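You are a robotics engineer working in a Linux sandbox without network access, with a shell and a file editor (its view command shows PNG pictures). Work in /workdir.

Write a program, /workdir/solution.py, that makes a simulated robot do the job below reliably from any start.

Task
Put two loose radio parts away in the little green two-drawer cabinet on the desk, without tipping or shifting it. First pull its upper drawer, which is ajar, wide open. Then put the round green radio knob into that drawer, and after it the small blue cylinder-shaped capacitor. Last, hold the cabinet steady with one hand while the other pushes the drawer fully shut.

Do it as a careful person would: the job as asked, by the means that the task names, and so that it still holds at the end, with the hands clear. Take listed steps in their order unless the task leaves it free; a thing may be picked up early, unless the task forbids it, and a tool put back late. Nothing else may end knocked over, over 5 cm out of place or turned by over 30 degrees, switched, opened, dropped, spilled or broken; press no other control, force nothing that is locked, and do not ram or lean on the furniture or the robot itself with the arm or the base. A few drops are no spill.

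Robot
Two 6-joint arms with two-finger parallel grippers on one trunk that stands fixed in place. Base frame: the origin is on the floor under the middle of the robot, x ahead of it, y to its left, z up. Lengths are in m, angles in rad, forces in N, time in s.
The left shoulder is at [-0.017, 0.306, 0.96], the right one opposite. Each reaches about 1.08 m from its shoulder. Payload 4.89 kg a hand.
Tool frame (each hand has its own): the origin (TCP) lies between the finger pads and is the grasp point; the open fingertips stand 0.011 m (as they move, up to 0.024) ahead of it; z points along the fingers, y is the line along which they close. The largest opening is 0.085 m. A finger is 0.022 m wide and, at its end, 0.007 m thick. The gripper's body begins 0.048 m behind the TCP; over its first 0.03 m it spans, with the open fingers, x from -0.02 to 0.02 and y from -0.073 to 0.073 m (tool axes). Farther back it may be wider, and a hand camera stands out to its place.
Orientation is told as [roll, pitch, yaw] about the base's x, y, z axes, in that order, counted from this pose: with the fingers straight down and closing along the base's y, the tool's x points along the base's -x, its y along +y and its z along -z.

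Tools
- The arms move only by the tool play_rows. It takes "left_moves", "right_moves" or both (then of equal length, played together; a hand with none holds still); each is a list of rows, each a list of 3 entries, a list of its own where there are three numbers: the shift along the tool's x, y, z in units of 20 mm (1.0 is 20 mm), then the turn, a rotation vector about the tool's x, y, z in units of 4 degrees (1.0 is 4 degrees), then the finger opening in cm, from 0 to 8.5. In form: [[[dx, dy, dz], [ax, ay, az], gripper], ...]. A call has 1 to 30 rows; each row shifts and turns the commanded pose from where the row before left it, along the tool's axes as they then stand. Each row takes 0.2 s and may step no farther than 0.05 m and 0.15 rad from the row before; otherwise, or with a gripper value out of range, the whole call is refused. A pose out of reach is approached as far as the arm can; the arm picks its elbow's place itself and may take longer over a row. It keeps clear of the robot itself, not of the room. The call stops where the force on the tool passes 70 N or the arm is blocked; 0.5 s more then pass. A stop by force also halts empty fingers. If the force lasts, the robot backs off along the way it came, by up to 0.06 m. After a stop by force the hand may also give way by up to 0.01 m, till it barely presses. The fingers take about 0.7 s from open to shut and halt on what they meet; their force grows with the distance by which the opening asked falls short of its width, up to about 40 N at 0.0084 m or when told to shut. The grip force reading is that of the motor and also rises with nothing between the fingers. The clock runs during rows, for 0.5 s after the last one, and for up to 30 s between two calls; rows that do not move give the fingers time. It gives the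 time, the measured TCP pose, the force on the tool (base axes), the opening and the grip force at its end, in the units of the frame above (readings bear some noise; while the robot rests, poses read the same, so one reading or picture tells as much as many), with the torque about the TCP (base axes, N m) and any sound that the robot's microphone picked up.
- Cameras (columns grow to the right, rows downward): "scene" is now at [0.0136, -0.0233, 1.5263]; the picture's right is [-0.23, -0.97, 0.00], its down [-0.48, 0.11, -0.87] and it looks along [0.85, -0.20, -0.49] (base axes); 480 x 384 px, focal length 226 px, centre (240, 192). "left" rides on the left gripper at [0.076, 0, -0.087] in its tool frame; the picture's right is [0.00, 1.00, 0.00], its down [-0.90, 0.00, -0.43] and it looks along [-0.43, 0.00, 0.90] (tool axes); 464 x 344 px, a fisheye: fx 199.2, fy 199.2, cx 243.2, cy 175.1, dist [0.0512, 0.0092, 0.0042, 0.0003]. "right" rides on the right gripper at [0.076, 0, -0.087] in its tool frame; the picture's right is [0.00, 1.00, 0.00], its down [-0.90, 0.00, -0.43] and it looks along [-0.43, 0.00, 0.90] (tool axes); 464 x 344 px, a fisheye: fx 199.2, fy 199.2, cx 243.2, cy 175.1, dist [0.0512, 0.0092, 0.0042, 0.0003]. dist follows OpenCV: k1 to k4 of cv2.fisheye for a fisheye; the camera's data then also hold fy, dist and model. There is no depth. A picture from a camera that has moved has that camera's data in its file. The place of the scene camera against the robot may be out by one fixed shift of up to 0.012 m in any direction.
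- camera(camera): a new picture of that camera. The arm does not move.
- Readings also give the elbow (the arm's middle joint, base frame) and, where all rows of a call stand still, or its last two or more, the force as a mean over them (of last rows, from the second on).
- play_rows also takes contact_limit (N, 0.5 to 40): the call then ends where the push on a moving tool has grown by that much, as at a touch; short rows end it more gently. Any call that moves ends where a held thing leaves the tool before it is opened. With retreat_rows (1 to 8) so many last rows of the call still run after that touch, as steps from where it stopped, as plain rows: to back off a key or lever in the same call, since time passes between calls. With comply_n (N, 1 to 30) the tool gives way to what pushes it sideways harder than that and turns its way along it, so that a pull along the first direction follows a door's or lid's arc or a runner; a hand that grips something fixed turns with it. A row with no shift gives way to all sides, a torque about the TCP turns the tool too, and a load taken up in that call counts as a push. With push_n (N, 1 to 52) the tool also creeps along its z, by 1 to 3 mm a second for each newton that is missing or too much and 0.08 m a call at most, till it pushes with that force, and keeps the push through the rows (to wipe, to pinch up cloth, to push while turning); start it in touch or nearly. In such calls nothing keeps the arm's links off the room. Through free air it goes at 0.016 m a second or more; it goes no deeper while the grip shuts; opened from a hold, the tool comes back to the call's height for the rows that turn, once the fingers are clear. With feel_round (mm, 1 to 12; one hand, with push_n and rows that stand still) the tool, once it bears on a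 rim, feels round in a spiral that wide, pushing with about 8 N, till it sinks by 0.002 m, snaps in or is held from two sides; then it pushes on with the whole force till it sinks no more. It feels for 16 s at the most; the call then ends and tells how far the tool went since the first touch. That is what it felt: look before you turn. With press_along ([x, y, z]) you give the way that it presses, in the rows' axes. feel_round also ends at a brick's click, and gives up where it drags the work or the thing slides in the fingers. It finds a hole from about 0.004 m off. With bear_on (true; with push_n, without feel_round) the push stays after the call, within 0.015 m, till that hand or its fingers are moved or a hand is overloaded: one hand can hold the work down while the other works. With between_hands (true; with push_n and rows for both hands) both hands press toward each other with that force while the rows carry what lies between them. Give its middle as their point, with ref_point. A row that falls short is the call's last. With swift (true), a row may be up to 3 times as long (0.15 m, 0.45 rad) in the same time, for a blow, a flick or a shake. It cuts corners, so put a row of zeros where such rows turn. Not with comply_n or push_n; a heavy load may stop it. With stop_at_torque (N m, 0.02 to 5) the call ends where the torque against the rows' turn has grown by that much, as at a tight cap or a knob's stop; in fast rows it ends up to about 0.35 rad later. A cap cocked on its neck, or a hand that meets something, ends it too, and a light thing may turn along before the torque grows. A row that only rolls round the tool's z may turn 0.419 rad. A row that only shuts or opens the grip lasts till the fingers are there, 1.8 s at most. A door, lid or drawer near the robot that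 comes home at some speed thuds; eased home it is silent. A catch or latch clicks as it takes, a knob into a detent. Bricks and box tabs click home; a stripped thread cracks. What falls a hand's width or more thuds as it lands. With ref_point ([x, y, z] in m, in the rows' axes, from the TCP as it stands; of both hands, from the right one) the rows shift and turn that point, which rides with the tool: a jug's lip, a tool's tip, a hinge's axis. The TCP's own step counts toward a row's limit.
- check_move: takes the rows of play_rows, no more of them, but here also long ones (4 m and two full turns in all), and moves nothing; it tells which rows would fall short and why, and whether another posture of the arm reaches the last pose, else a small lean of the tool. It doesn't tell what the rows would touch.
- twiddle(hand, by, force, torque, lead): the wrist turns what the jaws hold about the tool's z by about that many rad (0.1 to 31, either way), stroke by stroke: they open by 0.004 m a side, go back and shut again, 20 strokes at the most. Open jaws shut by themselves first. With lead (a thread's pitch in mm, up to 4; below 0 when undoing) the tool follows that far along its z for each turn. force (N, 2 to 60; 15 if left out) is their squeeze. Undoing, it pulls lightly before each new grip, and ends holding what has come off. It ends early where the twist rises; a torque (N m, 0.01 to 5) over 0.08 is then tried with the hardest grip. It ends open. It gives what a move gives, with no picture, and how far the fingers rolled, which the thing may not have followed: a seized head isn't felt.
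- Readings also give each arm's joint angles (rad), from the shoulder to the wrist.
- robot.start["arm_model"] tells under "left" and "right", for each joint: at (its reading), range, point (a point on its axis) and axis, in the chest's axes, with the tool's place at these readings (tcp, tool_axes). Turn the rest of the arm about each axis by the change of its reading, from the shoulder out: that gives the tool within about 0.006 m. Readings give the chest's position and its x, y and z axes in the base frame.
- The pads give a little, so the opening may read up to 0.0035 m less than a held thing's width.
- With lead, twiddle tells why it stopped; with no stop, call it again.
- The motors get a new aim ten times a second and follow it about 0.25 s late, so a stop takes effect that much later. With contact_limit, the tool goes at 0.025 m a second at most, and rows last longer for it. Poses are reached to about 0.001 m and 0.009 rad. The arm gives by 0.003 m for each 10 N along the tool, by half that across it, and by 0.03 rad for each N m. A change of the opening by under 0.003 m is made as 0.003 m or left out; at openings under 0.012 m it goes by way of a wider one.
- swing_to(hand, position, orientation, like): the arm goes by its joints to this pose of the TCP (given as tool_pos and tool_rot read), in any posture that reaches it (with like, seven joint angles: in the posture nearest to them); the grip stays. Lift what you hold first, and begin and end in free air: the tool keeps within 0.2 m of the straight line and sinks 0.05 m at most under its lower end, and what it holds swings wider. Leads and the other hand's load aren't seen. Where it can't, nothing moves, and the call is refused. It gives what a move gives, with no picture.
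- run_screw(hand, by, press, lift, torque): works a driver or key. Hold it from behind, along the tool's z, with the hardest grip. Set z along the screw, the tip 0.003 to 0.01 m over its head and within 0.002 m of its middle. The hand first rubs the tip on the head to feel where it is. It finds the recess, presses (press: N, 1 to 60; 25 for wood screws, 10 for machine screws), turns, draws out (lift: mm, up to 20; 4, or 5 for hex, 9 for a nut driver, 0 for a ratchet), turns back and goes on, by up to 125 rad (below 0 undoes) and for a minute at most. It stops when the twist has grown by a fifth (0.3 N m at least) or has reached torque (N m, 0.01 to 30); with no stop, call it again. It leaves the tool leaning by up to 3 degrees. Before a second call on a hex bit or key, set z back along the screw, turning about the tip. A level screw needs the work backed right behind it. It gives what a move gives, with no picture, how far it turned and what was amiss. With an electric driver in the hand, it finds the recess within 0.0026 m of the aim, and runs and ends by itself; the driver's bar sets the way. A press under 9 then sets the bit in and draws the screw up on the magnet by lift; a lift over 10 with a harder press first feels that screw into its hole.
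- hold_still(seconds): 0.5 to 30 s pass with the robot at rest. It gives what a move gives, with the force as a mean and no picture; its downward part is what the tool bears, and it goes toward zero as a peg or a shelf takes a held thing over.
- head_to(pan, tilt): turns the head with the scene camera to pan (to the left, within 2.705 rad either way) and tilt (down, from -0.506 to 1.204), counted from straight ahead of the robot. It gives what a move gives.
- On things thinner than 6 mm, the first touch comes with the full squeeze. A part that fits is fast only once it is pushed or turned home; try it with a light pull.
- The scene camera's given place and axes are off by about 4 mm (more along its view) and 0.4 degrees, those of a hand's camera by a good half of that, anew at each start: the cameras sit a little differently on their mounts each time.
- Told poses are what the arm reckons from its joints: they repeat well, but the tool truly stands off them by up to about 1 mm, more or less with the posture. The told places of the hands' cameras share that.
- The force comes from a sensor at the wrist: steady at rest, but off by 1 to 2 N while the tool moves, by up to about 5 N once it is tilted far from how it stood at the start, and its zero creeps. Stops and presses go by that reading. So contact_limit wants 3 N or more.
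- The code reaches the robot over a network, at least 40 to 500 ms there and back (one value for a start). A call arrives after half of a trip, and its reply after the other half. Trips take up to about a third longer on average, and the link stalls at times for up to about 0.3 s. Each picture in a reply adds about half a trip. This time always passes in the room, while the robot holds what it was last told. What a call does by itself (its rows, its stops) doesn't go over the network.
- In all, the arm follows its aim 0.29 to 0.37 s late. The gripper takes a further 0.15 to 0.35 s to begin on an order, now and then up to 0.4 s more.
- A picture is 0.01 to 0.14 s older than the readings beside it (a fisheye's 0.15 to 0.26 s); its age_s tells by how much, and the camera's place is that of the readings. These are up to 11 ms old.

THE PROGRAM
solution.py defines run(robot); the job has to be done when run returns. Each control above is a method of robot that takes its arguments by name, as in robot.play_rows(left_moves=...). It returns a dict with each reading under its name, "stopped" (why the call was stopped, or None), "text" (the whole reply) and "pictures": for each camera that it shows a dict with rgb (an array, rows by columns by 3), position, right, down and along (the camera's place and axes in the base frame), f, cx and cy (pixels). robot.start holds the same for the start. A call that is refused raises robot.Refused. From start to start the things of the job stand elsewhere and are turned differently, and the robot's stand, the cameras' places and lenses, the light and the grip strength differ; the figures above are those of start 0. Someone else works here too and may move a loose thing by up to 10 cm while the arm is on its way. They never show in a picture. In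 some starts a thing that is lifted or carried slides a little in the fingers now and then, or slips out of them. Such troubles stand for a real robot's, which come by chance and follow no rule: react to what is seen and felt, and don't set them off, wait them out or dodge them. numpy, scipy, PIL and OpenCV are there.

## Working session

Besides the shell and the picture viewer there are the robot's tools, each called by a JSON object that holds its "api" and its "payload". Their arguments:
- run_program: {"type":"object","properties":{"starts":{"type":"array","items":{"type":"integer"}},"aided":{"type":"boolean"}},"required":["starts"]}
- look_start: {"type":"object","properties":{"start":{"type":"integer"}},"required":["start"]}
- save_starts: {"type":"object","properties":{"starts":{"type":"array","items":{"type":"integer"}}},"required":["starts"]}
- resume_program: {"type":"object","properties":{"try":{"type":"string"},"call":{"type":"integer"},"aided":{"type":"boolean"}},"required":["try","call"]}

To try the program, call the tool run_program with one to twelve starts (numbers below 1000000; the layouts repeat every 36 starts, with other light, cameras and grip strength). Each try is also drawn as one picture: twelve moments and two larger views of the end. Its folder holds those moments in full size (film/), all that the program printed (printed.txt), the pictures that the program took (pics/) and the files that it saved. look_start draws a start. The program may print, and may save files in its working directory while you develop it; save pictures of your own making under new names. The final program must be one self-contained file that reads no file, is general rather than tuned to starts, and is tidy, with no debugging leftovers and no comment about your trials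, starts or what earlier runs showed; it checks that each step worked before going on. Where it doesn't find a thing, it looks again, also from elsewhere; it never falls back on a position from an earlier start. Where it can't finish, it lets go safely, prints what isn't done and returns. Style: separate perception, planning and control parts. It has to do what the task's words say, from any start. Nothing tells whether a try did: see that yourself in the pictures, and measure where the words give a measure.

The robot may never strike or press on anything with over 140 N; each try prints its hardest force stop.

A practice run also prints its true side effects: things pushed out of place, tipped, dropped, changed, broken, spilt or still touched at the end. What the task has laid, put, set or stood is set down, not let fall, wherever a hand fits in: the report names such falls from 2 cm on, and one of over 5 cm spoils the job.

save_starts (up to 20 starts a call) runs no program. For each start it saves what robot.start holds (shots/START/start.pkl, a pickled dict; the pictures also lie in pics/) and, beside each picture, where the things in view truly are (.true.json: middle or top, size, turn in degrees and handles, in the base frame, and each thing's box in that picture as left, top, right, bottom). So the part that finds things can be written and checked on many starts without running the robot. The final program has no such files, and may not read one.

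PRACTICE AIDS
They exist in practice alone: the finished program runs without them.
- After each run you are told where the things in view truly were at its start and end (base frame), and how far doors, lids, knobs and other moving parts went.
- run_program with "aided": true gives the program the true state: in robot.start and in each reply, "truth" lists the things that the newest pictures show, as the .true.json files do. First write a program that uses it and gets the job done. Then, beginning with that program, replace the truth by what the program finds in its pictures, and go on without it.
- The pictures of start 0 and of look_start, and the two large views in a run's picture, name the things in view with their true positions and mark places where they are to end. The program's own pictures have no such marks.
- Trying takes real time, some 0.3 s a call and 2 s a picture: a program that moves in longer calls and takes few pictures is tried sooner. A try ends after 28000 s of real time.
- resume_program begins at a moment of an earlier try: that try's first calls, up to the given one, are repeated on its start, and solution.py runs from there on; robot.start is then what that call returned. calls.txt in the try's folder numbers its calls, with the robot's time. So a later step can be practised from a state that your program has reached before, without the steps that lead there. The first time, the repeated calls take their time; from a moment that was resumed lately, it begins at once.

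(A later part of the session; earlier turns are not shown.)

```bash
cd /workdir; cat src/2_perception.py
```

```text
# ======================================================================================
# Perception
# ======================================================================================

def ramp(value, start, end):
    """0 up to start, 1 from end on."""
    return np.clip((value - start) / (end - start), 0, 1)


class View:
    """One picture with its camera, its colour classes, and the robot's own parts that may hide things."""

    def __init__(self, picture, balls):
        self.origin = np.array(picture["position"], float)
        self.axes = np.array([picture["right"], picture["down"], picture["along"]], float)
        self.focal = np.array([picture["f"], picture.get("fy", picture["f"])])
        self.middle = np.array([picture["cx"], picture["cy"]])
        self.lens = np.r_[picture["dist"][::-1], 1.0] if picture.get("model") == "fisheye" else None
        self.rgb = cv2.GaussianBlur(np.float32(picture["rgb"]), (0, 0), 0.7)
        apart = np.linalg.norm(balls[0] - self.origin, axis=1) > balls[1] + 0.025
        self.balls = balls[0][apart], balls[1][apart]

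        # Colours are taken against the brightest pixels, which are desk and paper.
        logs = np.log(self.rgb + 8)
        darkest = self.rgb.min(2)
        usable = self.rgb.max(2) < 250
        logs -= np.median(logs[usable & (darkest >= np.percentile(darkest[usable], 88))], axis=0)
        self.light = logs[..., 1]
        green, blue = logs[..., 1] - logs[..., 0], logs[..., 2] - logs[..., 1]
        self.pale = ramp(self.light, -0.95, -0.65) * ramp(np.hypot(green, blue), 0.2, 0.12)
        self.green = ramp(green, 0.25, 0.4) * ramp(blue, 0.15, 0.05)
        self.teal = ramp(green, 0.1, 0.2) * ramp(blue, 0.22, 0.12) * ramp(self.light, -0.25, -0.45)
        self.cabinet = np.maximum(self.teal, 0.6 * ramp(self.light, -1.5, -1.9))
        self.tints = {KNOB: ramp(green, 0.1, 0.3) * ramp(green - 2 * blue, 0.3, 0.65) * ramp(blue, -0.03, -0.13),
                      CAPACITOR: ramp(blue, 0.08, 0.3) * ramp(green + blue, 0.1, 0.35)}

    def remounted(self, mount):
        """The same picture with the camera shifted and turned (three numbers each, in its own axes)."""
        view = copy(self)
        view.origin = self.origin + mount[:3] @ self.axes
        view.axes = Rotation.from_rotvec(mount[3:]).as_matrix() @ self.axes
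        return view

    def project(self, points):
        seen = (points - self.origin) @ self.axes.T
        if self.lens is None:
            return self.middle + self.focal * seen[..., :2] / np.maximum(seen[..., 2:], 1e-3)
        off = np.hypot(seen[..., 0], seen[..., 1]) + 1e-12
        angle = np.arctan2(off, seen[..., 2])
        return self.middle + self.focal * seen[..., :2] * (angle * np.polyval(self.lens, angle ** 2) / off)[..., None]

    def rays(self, pixels):
        flat = (pixels - self.middle) / self.focal
        off = np.linalg.norm(flat, axis=-1, keepdims=True) + 1e-12
        angle = np.arctan(off)
        if self.lens is not None:
            for _ in range(10):
                angle = off / np.polyval(self.lens, angle ** 2)
        return np.concatenate([np.sin(angle) * flat / off, np.cos(angle)], -1) @ self.axes

    def inside(self, pixels, border=2):
        within = ((pixels >= border) & (pixels < np.array(self.rgb.shape[1::-1]) - 1 - border)).all(-1)
        if self.lens is None:
            return within
        return within & (np.linalg.norm((pixels - self.middle) / self.focal, axis=-1) < 1.12)

    def read(self, image, pixels):
        """The image's values at a table of pixels."""
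        return cv2.remap(image, np.float32(pixels), None, cv2.INTER_LINEAR, borderMode=cv2.BORDER_CONSTANT)

    def hidden(self, points, margin=0.003):
        """Which points lie behind the robot's own parts."""
        distance = np.linalg.norm(points - self.origin, axis=-1, keepdims=True)
        centres, radii = self.balls[0] - self.origin, self.balls[1]
        along = (points - self.origin) / distance @ centres.T
        crossing = dot(centres, centres) - along ** 2 < (radii + margin) ** 2
        return (crossing & (along > 0) & (along < distance + radii)).any(-1)

    def free(self, image):
        """The image with zeros wherever the robot or the lens's rim is."""
        rows, columns = image.shape
        pixels = np.stack(np.meshgrid(np.arange(1.5, columns, 4), np.arange(1.5, rows, 4)), -1)
        usable = self.inside(pixels, 0) & ~self.hidden(self.origin + 2 * self.rays(pixels), 0.002)
        return image * cv2.resize(np.float32(usable), (columns, rows))

    def edge_offsets(self, pixels, normals, reach):
        """For each pixel, how far along its normal the nearest clear colour step lies, and its strength."""
        steps = np.arange(-reach - 1, reach + 1.1, 0.5)
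        line, along = pixels[:, None] + steps[:, None] * normals[:, None], normals[:, None, ::-1] * [1, -1]
        profile = np.mean([self.read(self.rgb, line + k * along) for k in (-1.5, 0, 1.5)], axis=0)
        slope = np.linalg.norm(profile[:, 2:] - profile[:, :-2], axis=2)
        before, here, after, steps = slope[:, :-2], slope[:, 1:-1], slope[:, 2:], steps[2:-2]
        worth = np.sqrt(here) * np.exp(-(steps / reach) ** 2) * ((here >= before) & (here > after))
        each, peak = np.arange(len(pixels)), worth.argmax(1)
        before, here, after = before[each, peak], here[each, peak], after[each, peak]
        nudge = 0.25 * (before - after) / np.minimum(before - 2 * here + after, -1e-6)
        return steps[peak] + np.clip(nudge, -0.25, 0.25), here * (worth[each, peak] > 0)


def find_desk(views, rng):
    """The desk's frame from its pale top and the green cupboard under it, or None."""
    patches = [("pale", 1.0, grid([0.01, -0.8, 0], [0.45, 0.7, 0], (4, 8, 1))),
               ("pale", 1.0, grid([0.003, -0.9, 0], [0.025, 0.7, 0], (3, 16, 1))),
               ("pale", -1.0, grid([-0.03, -0.9, -0.03], [-0.005, 0.7, -0.03], (3, 16, 1))),
               ("green", 0.7, grid([0.04, 0.05, -0.6], [0.04, 0.75, -0.15], (1, 6, 4))),
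               ("green", 0.5, grid([0.04, 0.004, -0.6], [0.04, 0.04, -0.15], (1, 4, 5))),
               ("green", -0.5, grid([0.04, -0.04, -0.6], [0.04, -0.004, -0.15], (1, 4, 5)))]
    images = [{name: view.free(getattr(view, name)) for name in ("pale", "green")} for view in views]

    def cost(trials):
        yaw, ahead, aside = trials.T[..., None]
        total = 0
        for name, weight, patch in patches:
            points = (level(yaw) * (ahead + patch[:, 0])[..., None] + (DESK_HEIGHT + patch[:, 2:]) * UP
                      + level(yaw + np.pi / 2) * (aside + patch[:, 1])[..., None])
            total -= weight * np.mean([v.read(i[name], v.project(points)).mean(1) for v, i in zip(views, images)], 0)
        return total

    (yaw, ahead, aside), best = search(cost, [-1.6, 0.25, -1.2], [1.6, 1.1, 0.8], rng, 4000, 12)
    origin = ahead * level(yaw) + aside * level(yaw + np.pi / 2)
    return Frame(*origin[:2], yaw) if best < -1.0 else None


def spot_cabinet(views, desk):
    """A rough middle of the cabinet: where a body of its size is teal in all views. None if nowhere."""
    places = desk.to_base(grid([0.04, DESK_AREA[0, 1], 0], [0.5, DESK_AREA[1, 1], 0], (32, 124, 1)))
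    points = places[:, None] + grid([-0.045, -0.045, 0.02], [0.045, 0.045, 0.19], (3, 3, 4))
    teal, seen = 0, 0
    for view in views:
        pixels = view.project(points)
        teal += view.read(view.free(view.teal), pixels).mean(1)
        seen += view.read(view.free(np.ones_like(view.teal)), pixels).mean(1)
    share = teal / (seen + 0.5)
    return places[share > 0.9 * share.max()].mean(0) if share.max() > 0.4 else None


def outline_cabinet(view, near, slide, rng):
    """Guesses at the cabinet's pose from above: both ways round of the outline that best covers its colour."""
    size, step = 220, 0.003
    plane = near * [1, 1, 0] + (grid([0, 0, 0], [size - 1, size - 1, 0], (size, size, 1)) - [size / 2, size / 2, 0]) * step
    pixels = view.project(plane + (DESK_HEIGHT + CABINET_TOP) * UP).reshape(size, size, 2).transpose(1, 0, 2)
    vote = view.read(view.free(2 * view.cabinet - 1), pixels)
    shape = Cabinet(0.0, 0.0, 0.0, slide)
    corners = np.concatenate([grid(*box, (2, 2, 2)) for box in (shape.body[0], shape.front[0])]) - [slide / 2, 0, 0]

    def cost(trials):
        totals = []
        for trial in trials:
            rays = Frame(*trial).to_base(corners) - view.origin
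            flat = view.origin + rays * (DESK_HEIGHT + CABINET_TOP - view.origin[2]) / rays[:, 2:] - near
            mask = np.zeros((size, size), np.uint8)
            cv2.fillConvexPoly(mask, cv2.convexHull(np.int32((flat[:, :2] / step + size / 2) * 8)), 1, shift=3)
            totals.append(-cv2.mean(vote, mask)[0] * cv2.countNonZero(mask))
        return np.array(totals)

    (x, y, yaw), _ = search(cost, [*near[:2] - 0.15, -np.pi], [*near[:2] + 0.15, np.pi], rng, 2500)
    return [Cabinet(*([x, y] - slide / 2 * level(way)[:2]), way, slide) for way in (yaw, yaw + np.pi)]


class Edges:
    """The points on the cabinet's edges that a view should show, with their normals in the picture."""

    def __init__(self, view, cabinet):
        moving = np.r_[cabinet.front, cabinet.walls[:2]]
        table = np.array([np.r_[a + (b - a) * t, unit(b - a), slides]
                          for slides, boxes in enumerate((cabinet.body, moving)) for box in boxes for a, b in box_edges(box)
                          for t in np.linspace(0, 1, int(np.linalg.norm(b - a) / 0.005) + 2)[1:-1]])
        local, eye = table[:, :3], cabinet.to_local(view.origin)
        points = cabinet.to_base(local)
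        pixels = view.project(points)
        normals = unit(view.project(cabinet.to_base(local + 0.001 * table[:, 3:6])) - pixels)[:, ::-1] * [1, -1]
        behind, ahead = (cast(eye, view.rays(pixels + side * normals) @ cabinet.axes, cabinet.sheets)[1] for side in (-1.2, 1.2))
        use = ((cast(eye, unit(local - eye), cabinet.boxes)[0] > np.linalg.norm(local - eye, axis=1) - 0.001)
               & (behind != ahead) & view.inside(pixels, 4) & ~view.hidden(points, 0.004))
        self.slides, self.pixels = table[use, 6], pixels[use]
        self.local = local[use] - np.outer(self.slides * cabinet.slide, [1, 0, 0])
        self.normals = np.where(behind[:, None] < 0, -normals, normals)[use]
        self.outline = ((behind < 0) | (ahead < 0))[use]

    def points(self, state):
        """Where they are for a cabinet's state (x, y, yaw, slide), or for many."""
        x, y, yaw, slide = np.moveaxis(state, -1, 0)[..., None]
        out, across = self.local[:, 0] + self.slides * slide, self.local[:, 1]
        flat = x + out * np.cos(yaw) - across * np.sin(yaw), y + out * np.sin(yaw) + across * np.cos(yaw)
        return np.stack([*flat, np.broadcast_to(DESK_HEIGHT + self.local[:, 2], out.shape)], -1)


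def settle_cabinet(view, guess, rng, span=(0.016, 0.016, 0.12, 0.016)):
    """Move a guess to where the outline has the cabinet's colour inside, and the inner edges show."""
    edges = Edges(view, guess)
    if len(edges.local) < 40:
        return guess
    relief = np.sqrt(cv2.GaussianBlur(view.rgb[..., 1], (0, 0), 1.0))

    def cost(trials):
        pixels = view.project(edges.points(trials))

        def step(image, reach):
            return view.read(image, pixels - reach * edges.normals) - view.read(image, pixels + reach * edges.normals)

        colour = (step(view.cabinet, 1.5) + step(view.cabinet, 4)) * edges.outline
        return 0.01 * (((trials - guess.state) / span) ** 2).sum(1) - (colour + np.tanh(np.abs(step(relief, 1.2)))).mean(1)

    state, _ = search(cost, guess.state - span, guess.state + span, rng, 400, 7)
    return Cabinet(*state[:3], np.clip(state[3], 0, TRAVEL))


def fit_cabinet(views, guess, mount_spread=(1e-5, 1e-5)):
    """Draw the cabinet's edges onto those in the pictures.

    Given some spread (shift, turn), the mount of the camera that took them all is fitted as well.
    Gives the cabinet, the mount, and the share of edges that agree in the worst picture.
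    """
    start, spread = np.r_[guess.state, np.zeros(6)], np.r_[0.01, 0.01, 0.1, 0.01, np.repeat(mount_spread, 3)]
    state = start
    for reach in (4, 3, 2) if len(views) == 1 else (6, 5, 4, 3, 2):
        matches = []
        for view in views:
            edges = Edges(view.remounted(state[4:]), Cabinet(*state[:4]))
            if len(edges.local) < 40:
                return guess, start[4:], 0.0
            offsets, strength = view.edge_offsets(edges.pixels, edges.normals, reach)
            matches.append((view, edges, edges.pixels + offsets[:, None] * edges.normals, strength))

        def gaps(trial):
            return [dot(view.remounted(trial[4:]).project(edges.points(trial[:4])) - found, edges.normals)
                    for view, edges, found, _ in matches]

        weight = np.concatenate([ramp(strength, 1.5, 12) * np.where(edges.outline, 1.0, 0.7) for _, edges, _, strength in matches])
        state = least_squares(lambda trial: np.r_[weight * np.concatenate(gaps(trial)), (trial - start) / spread], state,
                              loss="soft_l1", f_scale=reach / 6, x_scale=spread, xtol=1e-4, ftol=1e-4).x
    agreement = min(np.average((np.abs(gap) < 1.2) & (strength > 2.5), weights=np.where(edges.outline, 1.0, 0.4))
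                    for gap, (_, edges, _, strength) in zip(gaps(state), matches))
    return Cabinet(*state[:3], np.clip(state[3], -0.002, TRAVEL + 0.002)), state[4:], agreement


def locate_cabinet(view, guess, rng):
    """The cabinet in one view, near a guess or else anywhere around it, and the share of its edges that agree."""
    def guesses():
        yield guess
        yield settle_cabinet(view, guess, rng)
        for slide in (guess.slide, *np.linspace(0, TRAVEL, 5)):
            yield from (settle_cabinet(view, rough, rng) for rough in outline_cabinet(view, guess.middle, slide, rng))

    fits = []
    for start in guesses():
        cabinet, _, agreement = fit_cabinet([view], start)
        fits.append((cabinet, agreement))
        best = max(fits, key=lambda fit: fit[1])
        if len(fits) % 2 == 0 and best[1] > 0.78 - 0.01 * len(fits):
            break
    return best


def part_cover(kind, origin, rays, centres, axes):
    """Which rays meet the coloured faces of a part, for each of many centres and axes."""
    height = kind.cylinders[-1][2]
    eye = origin - centres
    eye_along, ray_along = dot(eye, axes)[:, None], axes @ rays.T
    ray_along = np.where(np.abs(ray_along) < 1e-6, 1e-6, ray_along)
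    a, b = 1.000001 - ray_along ** 2, eye @ rays.T - eye_along * ray_along
    cover = False
    for radius, foot, top in kind.cylinders:
        square = b ** 2 - a * (dot(eye, eye)[:, None] - eye_along ** 2 - radius ** 2)
        root = np.sqrt(np.maximum(square, 0))
        ends = [(end - height / 2 - eye_along) / ray_along for end in (foot, top)]
        enter, leave = np.maximum((-b - root) / a, np.minimum(*ends)), np.minimum((root - b) / a, np.maximum(*ends))
        hit = (square > 0) & (enter < leave)
        if kind is CAPACITOR:  # its top is bare metal inside a thin rim
            off = a * enter ** 2 + 2 * b * enter + dot(eye, eye)[:, None] - eye_along ** 2
            hit &= (off > (0.85 * radius) ** 2) | (ray_along > 0)
        cover |= hit
    return cover


def spot_parts(view, kind, desk, cabinet):
    """Blobs of the part's colour and size on the desk or the cabinet, as (likeness, place)."""
    tint = view.free(view.tints[kind])
    count, labels, stats, middles = cv2.connectedComponentsWithStats(
        cv2.morphologyEx(np.uint8(tint > 0.4), cv2.MORPH_CLOSE, np.ones((3, 3), np.uint8)))
    half = kind.cylinders[-1][2] / 2
    spots = []
    for label in range(1, count):
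        ray = view.rays(middles[label])
        if stats[label, cv2.CC_STAT_AREA] < 4 or ray[2] > -0.3:
            continue
        eye, local = cabinet.to_local(view.origin), ray @ cabinet.axes
        depth, face = cast(eye, local[None], cabinet.sheets)
        support = 0.0
        if face[0] >= 0:
            support = eye[2] + depth[0] * local[2]
            support = CABINET_TOP if support > CABINET_TOP - 1e-4 else TRAY_FLOOR
        distance = (DESK_HEIGHT + support + half - view.origin[2]) / ray[2]
        place = view.origin + distance * ray
        flat = desk.to_local(place)[:2]
        if support == TRAY_FLOOR and not cabinet.holds(place):
            support, distance = 0.0, (DESK_HEIGHT + half - view.origin[2]) / ray[2]
            place = view.origin + distance * ray
            flat = desk.to_local(place)[:2]
        on_desk = ((flat > DESK_AREA[0]) & (flat < DESK_AREA[1])).all()
        if not support and (not on_desk or box_distance(np.r_[flat, 0.03], KEEP_OUT) < 0):
            continue
        blob = labels == label
        scale = distance / view.focal[0]
        area = tint[blob].sum() * scale ** 2
        length = max(cv2.minAreaRect(cv2.findNonZero(np.uint8(blob)))[1]) * scale
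        likeness = ramp(area, 0.0, 3e-4) * ramp(area, 1.4e-3, 8e-4) * ramp(length, 0.055, 0.038)
        if likeness > 0.1:
            spots.append((likeness * ramp(distance, 1.0, 0.3), place))
    return spots


def fit_part(views, kind, near, rng):
    """The pose that best covers the part's colour in close views. Gives the part and its overlap (0 to 1)."""
    patches = []
    for view in views:
        span = 0.032 * view.focal[0] / np.linalg.norm(near - view.origin)
        pixels = view.project(near) + grid([-span, -span], [span, span], (40, 40))
        rays = view.rays(pixels)
        use = view.inside(pixels) & ~view.hidden(view.origin + rays * np.linalg.norm(near - view.origin), 0.0)
        patches.append((view.origin, np.float32(rays[use]), view.read(view.tints[kind], pixels[None])[0][use]))
    model = Part(kind, near, UP)
    support = near[2] - model.height / 2

    def parts(trials, rise):
        axes = level(trials[:, 3]) * np.sqrt(1 - rise ** 2) + rise * UP
        return np.c_[trials[:, :2], support + trials[:, 2] + model.depth(rise)], axes

    def overlap(trials, rise):
        shares = []
        for origin, rays, tint in patches:
            cover = part_cover(kind, np.float32(origin), rays, *map(np.float32, parts(trials, rise)))
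            both = cover @ tint
            shares.append(both / (cover.sum(1) + tint.sum() - both + 1))
        return np.mean(shares, 0)

    lift = (-0.008, 0.03) if len(views) > 1 else (0.0, 0.0)
    fits = []
    for rise, bias in ((1.0, 0.04), (0.0, 0.0)):
        trial, cost = search(lambda t: np.abs(t[:, 2]) - overlap(t, rise), [*near[:2] - 0.015, lift[0], -np.pi],
                             [*near[:2] + 0.015, lift[1], np.pi], rng, 400, 7)
        centres, axes = parts(trial[None], rise)
        fits.append((bias - cost, Part(kind, centres[0], axes[0]), overlap(trial[None], rise)[0]))
    return max(fits, key=lambda fit: fit[0])[1:]


class World:
    """What is known of the room: the desk's frame, the cabinet, the parts, and which places have been seen."""

    def __init__(self, desk, cabinet):
        self.desk, self.cabinet = desk, cabinet
        self.parts, self.trust, self.stored = {}, {}, set()
        self.lookalikes = {kind: np.zeros((0, 3)) for kind in KINDS}
        places = grid([0.02, -0.64, 0.01], [0.5, 0.32, 0.01], (25, 49, 1))
        self.places = desk.to_base(places[box_distance(places + 0.02 * UP, KEEP_OUT) > 0.005])
        self.bare = np.zeros(len(self.places), bool)
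        self.unseen = {kind: np.ones(len(self.places), bool) for kind in KINDS}

    def move_cabinet(self, cabinet):
        """Take a new finding of the cabinet; what lies in its drawer goes along."""
        for kind in self.stored:
            part, old = self.parts[kind], self.cabinet
            centre = cabinet.to_base(old.to_local(part.centre) + [cabinet.slide - old.slide, 0, 0])
            self.parts[kind] = Part(kind, centre, cabinet.axes @ (part.axis @ old.axes))
        self.cabinet = cabinet

    def shown(self, view, points):
        """Which points a view shows from near by, with nothing known in the way."""
        eye, distance = self.cabinet.to_local(view.origin), np.linalg.norm(points - view.origin, axis=1)
        depth, _ = cast(eye, unit(self.cabinet.to_local(points) - eye), self.cabinet.sheets + [[-0.004], [0.004]])
        return (distance < 0.5) & (depth > distance) & view.inside(view.project(points), 12) & ~view.hidden(points, 0.008)

    def note(self, view, kinds):
        """Take in where a view shows these loose parts, and where it shows none."""
        shown = self.shown(view, self.places)
        patches = view.project(self.places[shown, None] + grid([-0.02, -0.02, -0.01], [0.02, 0.02, -0.01], (3, 3, 1)))
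        if shown.any():
            self.bare[shown] = view.read(view.pale, patches).min(1) > 0.5
        for kind in kinds:
            self.unseen[kind] &= ~shown
            if kind in self.parts and self.shown(view, self.parts[kind].centre[None])[0]:
                self.trust[kind] *= 0.3
            for likeness, place in spot_parts(view, kind, self.desk, self.cabinet):
                if likeness > self.trust.get(kind, 0) and not (np.linalg.norm(self.lookalikes[kind] - place, axis=1) < 0.02).any():
                    self.put(Part(kind, place, UP), likeness)

    def put(self, part, trust=1.0):
        self.parts[part.kind], self.trust[part.kind] = part, trust

    def lose(self, kind):
        """Forget where a part is; every place has to be looked at anew."""
        self.parts.pop(kind, None)
        self.trust.pop(kind, None)
        self.unseen[kind][:] = True

    def unseen_places(self, kind):
        beside = box_distance(self.cabinet.to_local(self.places), self.cabinet.body) > 0.012
        return self.places[self.unseen[kind] & beside]

    def free_places(self, kind):
        """Bare places with room for a hand all round, even with the drawer open."""
        room = np.minimum(box_distance(self.desk.to_local(self.places), KEEP_OUT) + 0.03,
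                          box_distance(self.cabinet.to_local(self.places + 0.1 * UP), self.cabinet.slid(TRAVEL).boxes))
        for other in self.parts.values():
            if other.kind is not kind:
                room = np.minimum(room, np.linalg.norm(self.places - other.centre, axis=1) + 0.02)
        return self.places[self.bare & (room > 0.09) & (self.desk.to_local(self.places)[:, 0] > 0.07)]
```

```bash
cd /workdir; cat src/3_planning.py
```

```text
# ======================================================================================
# Planning
# ======================================================================================

TRAVEL_HEIGHT = CABINET_TOP + 0.035        # hands go from place to place above the cabinet's top
LEAST_MARGIN = 0.4                         # share of the wanted clearances that a plan must keep
NO_BOXES = np.zeros((0, 2, 3))
ANY_YAW = (-np.pi, np.pi)

# A pose to be checked. The whole hand keeps off the solid boxes; its fingers' ends may meet the touched ones.
Check = namedtuple("Check", "pose solid touched", defaults=(NO_BOXES,))
Plan = namedtuple("Plan", "hand motion choice cost margin")


def columns(choice):
    return np.moveaxis(choice, -1, 0)


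def lean(pose):
    return np.arccos(np.clip(-pose.axes[..., 2, 2], -1, 1))


def lowest(pose, opening):
    """Height of the hand's lowest point."""
    hand = gripper(opening)
    return (pose.carry(hand.centres)[..., 2] - hand.radii).min(-1)


def way_out(pose, share):
    """A direction between straight up (share 0) and back along the fingers (share 1)."""
    return unit((1 - share[..., None]) * UP - share[..., None] * pose.axes[..., 2])


def raised(pose, opening, direction=UP):
    """The pose drawn back until the whole hand is at travelling height."""
    rise = np.maximum(DESK_HEIGHT + TRAVEL_HEIGHT - lowest(pose, opening), 0)
    return pose.moved(direction * (rise / direction[..., 2])[..., None])


def between(a, b, share):
    return a.moved((b.point - a.point) * share)


def blindness(pose, points, boxes=NO_BOXES, frame=None):
    """How badly the hand's camera sees the points (0 is well): they may be too far off its gaze, or behind boxes."""
    eye = pose.carry(EYE[None])
    off = np.arccos(np.clip(dot(unit(points - eye), pose.turn(GAZE)[..., None, :]), -1, 1))
    blind = ramp(off, 0.55, 1.1).mean(-1)
    if len(boxes):
        sight = points + (eye - points) * np.linspace(0.1, 0.9, 14)[:, None]
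        blind = blind + ramp(box_distance(frame.to_local(sight), boxes).min(-1), 0.02, -0.02) * 3
    return blind


def touch_front(axes, balls, across, height, way):
    """Put these balls (centres about the tool's point, radii) at a place on the drawer's front, in the cabinet's frame.

    They meet the plane x = 0, within the front's edges, when going this way (1 or -1) along x.
    """
    centres, radii = balls
    tips = np.take_along_axis(centres, (centres[..., 2] - radii).argmin(-1)[..., None, None], -2)[..., 0, :]
    point = np.stack([np.zeros_like(across), across, height], -1) - tips * [0, 1, 1]
    over = np.hypot(np.maximum(centres[..., 2] + point[..., 2:] - FRONT_TOP, 0),
                    np.maximum(np.abs(centres[..., 1] + point[..., 1:2]) - FRONT_HALF, 0))
    ahead = np.where(over < radii, way * centres[..., 0] + np.sqrt(np.abs(radii ** 2 - over ** 2)), -1)
    return point - way * ahead.max(-1)[..., None] * [1, 0, 0]


class Motion:
    """A family of hand paths, one for each choice of a few numbers within bounds.

    path gives the key poses; the first and the last are at travelling height. checks gives the poses
    to be tested for clearance, dislike how much a choice is to be avoided otherwise.
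    """

    opening, part, held = FULLY_OPEN, None, None

    def touching(self):
        """Which of the hand's balls may meet what is touched."""
        return gripper(self.opening).blade


class Carry(Motion):
    """A hand on its way from place to place, with what it holds."""

    def __init__(self, opening, held):
        self.opening, self.held = opening, held


class Look(Motion):
    """Point the hand's camera at a place, from as nearly above as can be."""

    bounds = (ANY_YAW, (-1.2, 1.2), (-1.4, 1.4), (0.22, 0.55))

    def __init__(self, target, distance, spin=None, hidden=False):
        self.target, self.distance, self.spin, self.hidden = target, distance, spin, hidden

    def path(self, choice, world):
        yaw, roll, pitch, distance = columns(choice)
        axes = orient(yaw, roll, pitch)
        return [Pose(self.target - distance[..., None] * (axes @ GAZE) - axes @ EYE, axes)]

    def checks(self, path, world):
        return [Check(path[0], world.cabinet.boxes)]

    def dislike(self, choice, path, joints, world):
        cost = 2 * (1 + path[0].turn(GAZE)[..., 2]) + 3 * np.abs(choice[..., 3] - self.distance)
        cost += 100 * np.maximum(DESK_HEIGHT + TRAVEL_HEIGHT - lowest(path[0], self.opening), 0)
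        if self.hidden:
            cost += blindness(path[0], self.target[None], world.cabinet.sheets, world.cabinet)
        return cost + (0.02 * joints[..., 5] ** 2 if self.spin is None else (joints[..., 5] - self.spin) ** 2)


class Touch(Motion):
    """A motion made with the shut fingers, or with one finger of the open hand, which reaches a little farther."""

    OPENINGS = (0.0, 0.06)

    def __init__(self, opening):
        self.opening = opening

    def touching(self):
        hand = gripper(self.opening)
        return hand.blade & ((hand.side > 0) | (self.opening == 0))


class Hold(Touch):
    """Set the fingertips on the cabinet's top."""

    bounds = (ANY_YAW, (-1.5, 1.5), (-1.55, 1.55), (-0.075, 0.075), (-0.055, 0.055), (0, 0.8))

    def path(self, choice, world):
        yaw, roll, pitch, x, y, share = columns(choice)
        axes, hand, tips = orient(yaw, roll, pitch), gripper(self.opening), self.touching()
        balls = hand.centres[tips] @ np.swapaxes(axes, -1, -2) - hand.radii[tips, None] * UP
        tip = np.take_along_axis(balls, balls[..., 2].argmin(-1)[..., None, None], -2)[..., 0, :]
        touch = world.cabinet.pose(np.stack([x, y, np.full_like(x, CABINET_TOP)], -1) - tip, axes)
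        over = touch.moved(0.006 * UP)
        return [raised(over, self.opening, way_out(over, share)), over, touch]

    def checks(self, path, world):
        above, over, touch = path
        boxes = np.r_[world.cabinet.boxes[1:], world.cabinet.slid(TRAVEL).boxes[1:]]
        return [Check(pose, boxes, world.cabinet.body[:1]) for pose in (touch, between(over, above, 0.4), above)]

    def dislike(self, choice, path, joints, world):
        x, y = columns(choice)[3:5]
        inside = np.minimum(HALF_LENGTH - np.abs(x), HALF_WIDTH - np.abs(y))
        return 0.3 * lean(path[2]) ** 2 + 5 * np.exp(-inside / 0.008) + 2 * np.hypot(x + 0.02, y) + 30 * self.opening


class Pull(Motion):
    """Hook one finger behind the drawer's front and draw it out."""

    opening = 0.045
    bounds = (ANY_YAW, (-0.9, 0.9), (-1.0, 1.0), (-0.035, 0.035), (0.180, 0.188), (0.003, 0.016), (0, 1))

    def path(self, choice, world):
        yaw, roll, pitch, across, height, play, share = columns(choice)
        axes, hand, cabinet = orient(yaw, roll, pitch), gripper(self.opening), world.cabinet
        finger = hand.blade & (hand.side > 0)
        mirror = np.where(axes[..., :1, 1:2] > 0, [1, -1, 1], 1)
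        balls = (hand.centres[finger] * mirror) @ np.swapaxes(axes, -1, -2), hand.radii[finger]
        shut = cabinet.pose(touch_front(axes, balls, across, height, 1) + [FRONT_INNER, 0, 0], axes)
        hook = shut.moved((cabinet.slide - play[..., None]) * cabinet.outward)
        pulled = shut.moved((TRAVEL - 0.003) * cabinet.outward)
        free = pulled.moved(-play[..., None] * cabinet.outward)
        up = way_out(hook, share)
        return [raised(hook, self.opening, up), hook, pulled, free, raised(free, self.opening, up)]

    def checks(self, path, world):
        above, hook, pulled, free, away = path
        ajar, wide = world.cabinet, world.cabinet.slid(TRAVEL - 0.003)
        rest = np.r_[wide.body, wide.walls[:2], wide.handles]
        return [Check(hook, ajar.boxes), Check(between(hook, above, 0.15), ajar.boxes), Check(between(hook, above, 0.3), ajar.boxes),
                Check(above, ajar.boxes), Check(pulled, rest, wide.front), Check(away, wide.boxes)]

    def dislike(self, choice, path, joints, world):
        yaw, roll, pitch, across, height, _, _ = columns(choice)
        return (np.cos(yaw) ** 2 + roll ** 2 + 0.5 * pitch ** 2 + 8 * np.abs(across) + 1.5 * ((height - 0.180) / 0.008) ** 2
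                + blindness(path[0], world.cabinet.landmarks))


class Push(Touch):
    """Push the drawer's front in, to a given slide."""

    bounds = (ANY_YAW, (-1.3, 1.3), (-1.4, 1.4), (-0.054, 0.054), (0.160, 0.187))

    def __init__(self, opening, slide):
        super().__init__(opening)
        self.slide = slide

    def path(self, choice, world):
        yaw, roll, pitch, across, height = columns(choice)
        axes, hand, tips, cabinet = orient(yaw, roll, pitch), gripper(self.opening), self.touching(), world.cabinet
        balls = hand.centres[tips] @ np.swapaxes(axes, -1, -2), hand.radii[tips]
        shut = cabinet.pose(touch_front(axes, balls, across, height, -1) + [FRONT_OUTER, 0, 0], axes)
        before, home, free = (shut.moved(out * cabinet.outward) for out in (cabinet.slide + 0.014, self.slide, self.slide + 0.014))
        return [raised(before, self.opening), before, home, free, raised(free, self.opening)]

    def checks(self, path, world):
        above, before, home, free, away = path
        now, then = world.cabinet, world.cabinet.slid(self.slide)
        return [Check(above, now.boxes), Check(before, now.boxes), Check(between(before, above, 0.4), now.boxes),
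                Check(home, then.handles, np.r_[then.front, then.body]), Check(home.moved(0.002 * now.outward), then.body),
                Check(away, then.boxes)]

    def dislike(self, choice, path, joints, world):
        back = np.maximum(path[1].axes[..., 2] @ world.cabinet.outward + 0.2, 0)
        across, height = columns(choice)[3:]
        return (0.3 * lean(path[1]) ** 2 + 2 * back ** 2 + 1200 * across ** 2 + 20 * np.abs(height - 0.172) + 30 * self.opening
                + blindness(path[0], world.cabinet.landmarks))


class Grasp(Motion):
    """Take a part between the finger pads, closing across its axis."""

    opening = 0.054
    bounds = (ANY_YAW, (-0.15, 0.15), (-1.3, 1.3), (-0.008, 0.008), (0, 1), (0.05, 0.22))

    def __init__(self, part, pitch=0.0):
        self.part, self.pitch = part, pitch

    def path(self, choice, world):
        yaw, roll, pitch, aside, share, back = columns(choice)
        part, axes, tip = self.part, orient(yaw, roll, pitch), fingertip(self.part.kind.grip_width)
        height = part.foot + (part.kind.tip_height if part.upright else 0.004) + 0.012 * np.abs(roll)
        height = height + tip * np.cos(pitch) + 0.011 * np.abs(np.sin(pitch))
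        pads = (tip - 0.011) * axes[..., 2] + aside[..., None] * axes[..., 0]
        take = Pose((part.centre - pads) * [1, 1, 0] + height[..., None] * UP, axes)
        out = way_out(take, share)
        near, clear = take.moved(0.05 * out), take.moved(back[..., None] * out)
        return [raised(clear, self.opening), clear, near, take]

    def checks(self, path, world):
        above, clear, near, take = path
        poses = take, between(take, near, 0.5), near, between(near, clear, 0.5), between(clear, above, 0.3), between(clear, above, 0.65), above
        return [Check(pose, world.cabinet.boxes) for pose in poses]

    def dislike(self, choice, path, joints, world):
        roll, pitch, aside, share, back = columns(choice)[1:]
        askew = 0 if self.part.upright else 30 * (path[3].axes[..., 1] @ self.part.axis) ** 2
        sight = [blindness(pose, self.part.centre[None], world.cabinet.sheets, world.cabinet) for pose in (path[0], path[2])]
        return ((pitch - self.pitch) ** 2 + askew + 10 * np.abs(roll) + 200 * np.abs(aside) + 0.2 * (1 - share) + 0.5 * back
                + 0.2 * sight[0] + sight[1])

    def held_part(self, take):
        """The part in the tool's frame, once the fingers have centred it."""
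        return Part(self.part.kind, (self.part.centre - take.point) @ take.axes * [1, 0, 1], self.part.axis @ take.axes)


class SetDown(Motion):
    """Lower a held part onto the drawer's floor, or onto the desk near a given place."""

    def __init__(self, held, place=None):
        self.held, self.place = held, place
        self.opening = held.kind.grip_width + 0.010
        area = ((0.095, 0.18), (-0.035, 0.035)) if place is None else ((-0.005, 0.005), (-0.005, 0.005))
        self.bounds = (ANY_YAW, (-0.6, 0.6), (-1.3, 1.3), *area, (0, 1))

    def path(self, choice, world):
        yaw, roll, pitch, x, y, share = columns(choice)
        frame, floor = (world.cabinet, TRAY_FLOOR) if self.place is None else (Frame(*self.place[:2], 0.0), 0.0)
        axes = orient(yaw, roll, pitch)
        centre = axes @ self.held.centre
        under = np.minimum(centre[..., 2] - self.held.depth((axes @ self.held.axis)[..., 2]),
                           lowest(Pose(np.zeros_like(centre), axes), self.held.kind.grip_width))
        down = frame.pose(np.stack([x - centre[..., 0], y - centre[..., 1], floor - under], -1), axes)
        above = raised(down, self.opening, way_out(down, share))
        return [above, down, above]

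    def checks(self, path, world):
        cabinet = world.cabinet
        boxes = np.r_[cabinet.body, cabinet.front, cabinet.walls] if self.place is None else cabinet.boxes
        return [Check(between(path[1], path[0], share), boxes) for share in (0, 0.1, 0.2, 0.35, 0.55, 1)]

    def dislike(self, choice, path, joints, world):
        tilt = np.abs(np.arcsin(np.clip(path[1].turn(self.held.axis)[..., 2], -1, 1)) - (np.pi / 2 if self.held.axis[2] ** 2 > 0.05 else 0))
        cost = 2 * tilt ** 2 + 0.2 * lean(path[1]) ** 2
        if self.place is not None:
            return cost
        cabinet = world.cabinet
        x, y = columns(choice)[3:5]
        cost += 300 * np.maximum(x - (FRONT_INNER + cabinet.slide - 0.018), 0) + 0.5 * blindness(path[0], cabinet.landmarks)
        if self.held.kind is KNOB:  # leave the middle free for the capacitor
            cost += 4 * np.exp(-(np.hypot(x - FRONT_INNER - cabinet.slide / 2, y) / 0.016) ** 2)
        return cost


def strain(margins):
    """A cost that rises steeply as a margin (1: as much as wanted) runs out."""
    return 10 * (np.exp(-3 * np.maximum(margins, 0)) - 3 * np.minimum(margins, 0)).sum(-1)


class Planner:
    """Chooses, for a motion, the numbers that keep an arm in reach and clear of everything."""

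    def __init__(self, arms, world, rng):
        self.arms, self.world, self.rng = arms, world, rng

    def margins(self, hand, joints, spare, check, motion, other):
        """Each clearance at a pose, as a share of what is wanted. other is the other arm, as balls."""
        arm, world, shape = self.arms[hand], self.world, gripper(motion.opening)
        _, (links, thick) = arm.forward(joints)
        centres, radii, blade = shape.centres, shape.radii, motion.touching()
        if motion.held:
            centres, radii, blade = np.r_[centres, [motion.held.centre]], np.r_[radii, motion.held.bulk], np.r_[blade, True]
        balls, rough = check.pose.carry(centres), (check.pose.carry(shape.rough_centres), shape.rough_radii)
        busy = motion.held or motion.part
        parts = [(part.centre[None], [part.bulk]) for kind, part in world.parts.items() if not busy or kind is not busy.kind]

        def gap(frame, boxes, points, sizes):
            return (box_distance(frame.to_local(points), boxes) - sizes).min(-1)

        return np.stack([
            np.where(spare > 0, (joints[..., 2] - 0.02) / 0.17, spare / 0.004),
            np.minimum(joints - Arm.RANGE[0], Arm.RANGE[1] - joints)[..., [0, 1, 3, 4, 5]].min(-1) / 0.15,
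            gap(world.desk, KEEP_OUT, links, thick) / 0.03,
            gap(world.desk, KEEP_OUT, balls, radii) / 0.015,
            ((links[..., 2] - thick).min(-1) - DESK_HEIGHT) / 0.03,
            ((balls[..., 2] - radii)[..., ~blade].min(-1) - DESK_HEIGHT) / 0.01,
            gap(world.cabinet, np.r_[check.solid, check.touched], links, thick) / 0.012,
            np.minimum(gap(world.cabinet, check.solid, balls, radii),
                       gap(world.cabinet, check.touched, balls[..., ~blade, :], radii[~blade])) / 0.005,
            ball_gap((balls, radii), join_balls(parts)) / 0.005 if parts else np.full_like(spare, 9),
            ball_gap(rough, (links[..., :18, :], thick[:18])) / 0.02,
            ball_gap(join_balls([(links, thick), rough]), other) / 0.03], -1)

    def rate(self, hand, motion, choice, other):
        """The cost and the least margin of a choice, or of many."""
        path = motion.path(choice, self.world)
        checks = motion.checks(path, self.world)
        postures = [self.arms[hand].inverse(check.pose) for check in checks]
        margins = np.min([self.margins(hand, *posture, check, motion, other) for posture, check in zip(postures, checks)], 0)
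        return strain(margins) + motion.dislike(choice, path, postures[0][0], self.world), margins.min(-1)

    def plan(self, hand, motion, other):
        """The best plan found; where room is tight the search goes on for longer."""
        plans = []
        for count, rounds in ((800, 14), (2000, 20), (2000, 20)):
            choice, _ = search(lambda trials: self.rate(hand, motion, trials, other)[0], *np.transpose(motion.bounds),
                               self.rng, count, rounds)
            plans.append(Plan(hand, motion, choice, *self.rate(hand, motion, choice, other)))
            best = min(plans, key=lambda plan: plan.cost)
            if not -1.5 < best.margin < 0.8:
                break
        return best

    def swept(self, plan):
        """The room that an arm takes up during a plan, as balls."""
        arm, path = self.arms[plan.hand], plan.motion.path(plan.choice, self.world)
        poses = path + [between(a, b, 0.5) for a, b in zip(path, path[1:])]
        centres, radii = join_balls([arm.balls(arm.inverse(pose)[0], plan.motion.opening, rough=True) for pose in poses])
        _, kept = np.unique(np.round(np.c_[centres / 0.025, radii / 0.01]), axis=0, return_index=True)
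        return centres[kept], radii[kept]

    def plan_any(self, hand, motions, other):
        """The best plan among several motions; later ones are tried only while the earlier ones come out poorly."""
        plans = []
        for motion in motions:
            if all(plan.cost > 4 for plan in plans):
                plans.append(self.plan(hand, motion, other))
        return min(plans, key=lambda plan: plan.cost)

    def plan_pair(self, works):
        """Plans (hold, work): one hand holds the cabinet while the other does one of these motions. None if there are none."""
        nobody, holds, pairs = (np.full((1, 3), 9.0), np.zeros(1)), [Hold(opening) for opening in Touch.OPENINGS], []
        alone = [(self.plan_any(OTHER[hand], holds, nobody), self.plan_any(hand, works, nobody)) for hand in HANDS]
        for plans in sorted(alone, key=lambda plans: sum(plan.cost for plan in plans)):
            for first, second in (plans, plans[::-1]):
                if min(first.margin, second.margin) < LEAST_MARGIN or any(
                        a.cost + b.cost < first.cost + second.cost + 0.7 for a, b in pairs):
                    continue
                for _ in range(2):
                    first, second = self.plan(second.hand, second.motion, self.swept(first)), first
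                if min(first.margin, second.margin) >= LEAST_MARGIN:
                    pairs.append((first, second) if first.motion in holds else (second, first))
        return min(pairs, key=lambda pair: pair[0].cost + pair[1].cost, default=None)

    def route(self, hand, start, goal, motion, other):
        """Poses that lead from one set of joints to another above the cabinet's top, or None."""
        arm, boxes = self.arms[hand], self.world.cabinet.boxes

        def joints_along(detours, count):
            share = np.linspace(0, 1, count)[:, None]
            bends = np.sin(np.pi * share * [1, 2])
            return start + share * (goal - start) + bends @ detours.reshape(*detours.shape[:-1], 2, 6)

        def margins(joints):
            pose, _ = arm.forward(joints)
            height = (lowest(pose, motion.opening) - DESK_HEIGHT - CABINET_TOP) / 0.025
            found = self.margins(hand, joints, np.ones_like(height), Check(pose, boxes), motion, other)
            return np.concatenate([found, height[..., None]], -1)

        wanted = np.minimum(margins(np.array([start, goal])).min(0), 1.3)

        def shortfall(detours, count):
            return np.maximum(wanted - margins(joints_along(detours, count)), 0).max(-2).sum(-1)

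        detour, bound = np.zeros(12), np.r_[0.7, 0.7, 0.7, 1.0, 1.0, 1.0, np.full(6, 0.35)]
        if shortfall(detour, 60) > 0.1:
            detour, _ = search(lambda trials: 5 * shortfall(trials, 20) + np.linalg.norm(trials, axis=1), -bound, bound, self.rng, 500, 14)
            if shortfall(detour, 60) > 0.5:
                return None
        poses, _ = arm.forward(joints_along(detour, 400))
        return [Pose(*pose) for pose in zip(*poses)]
```

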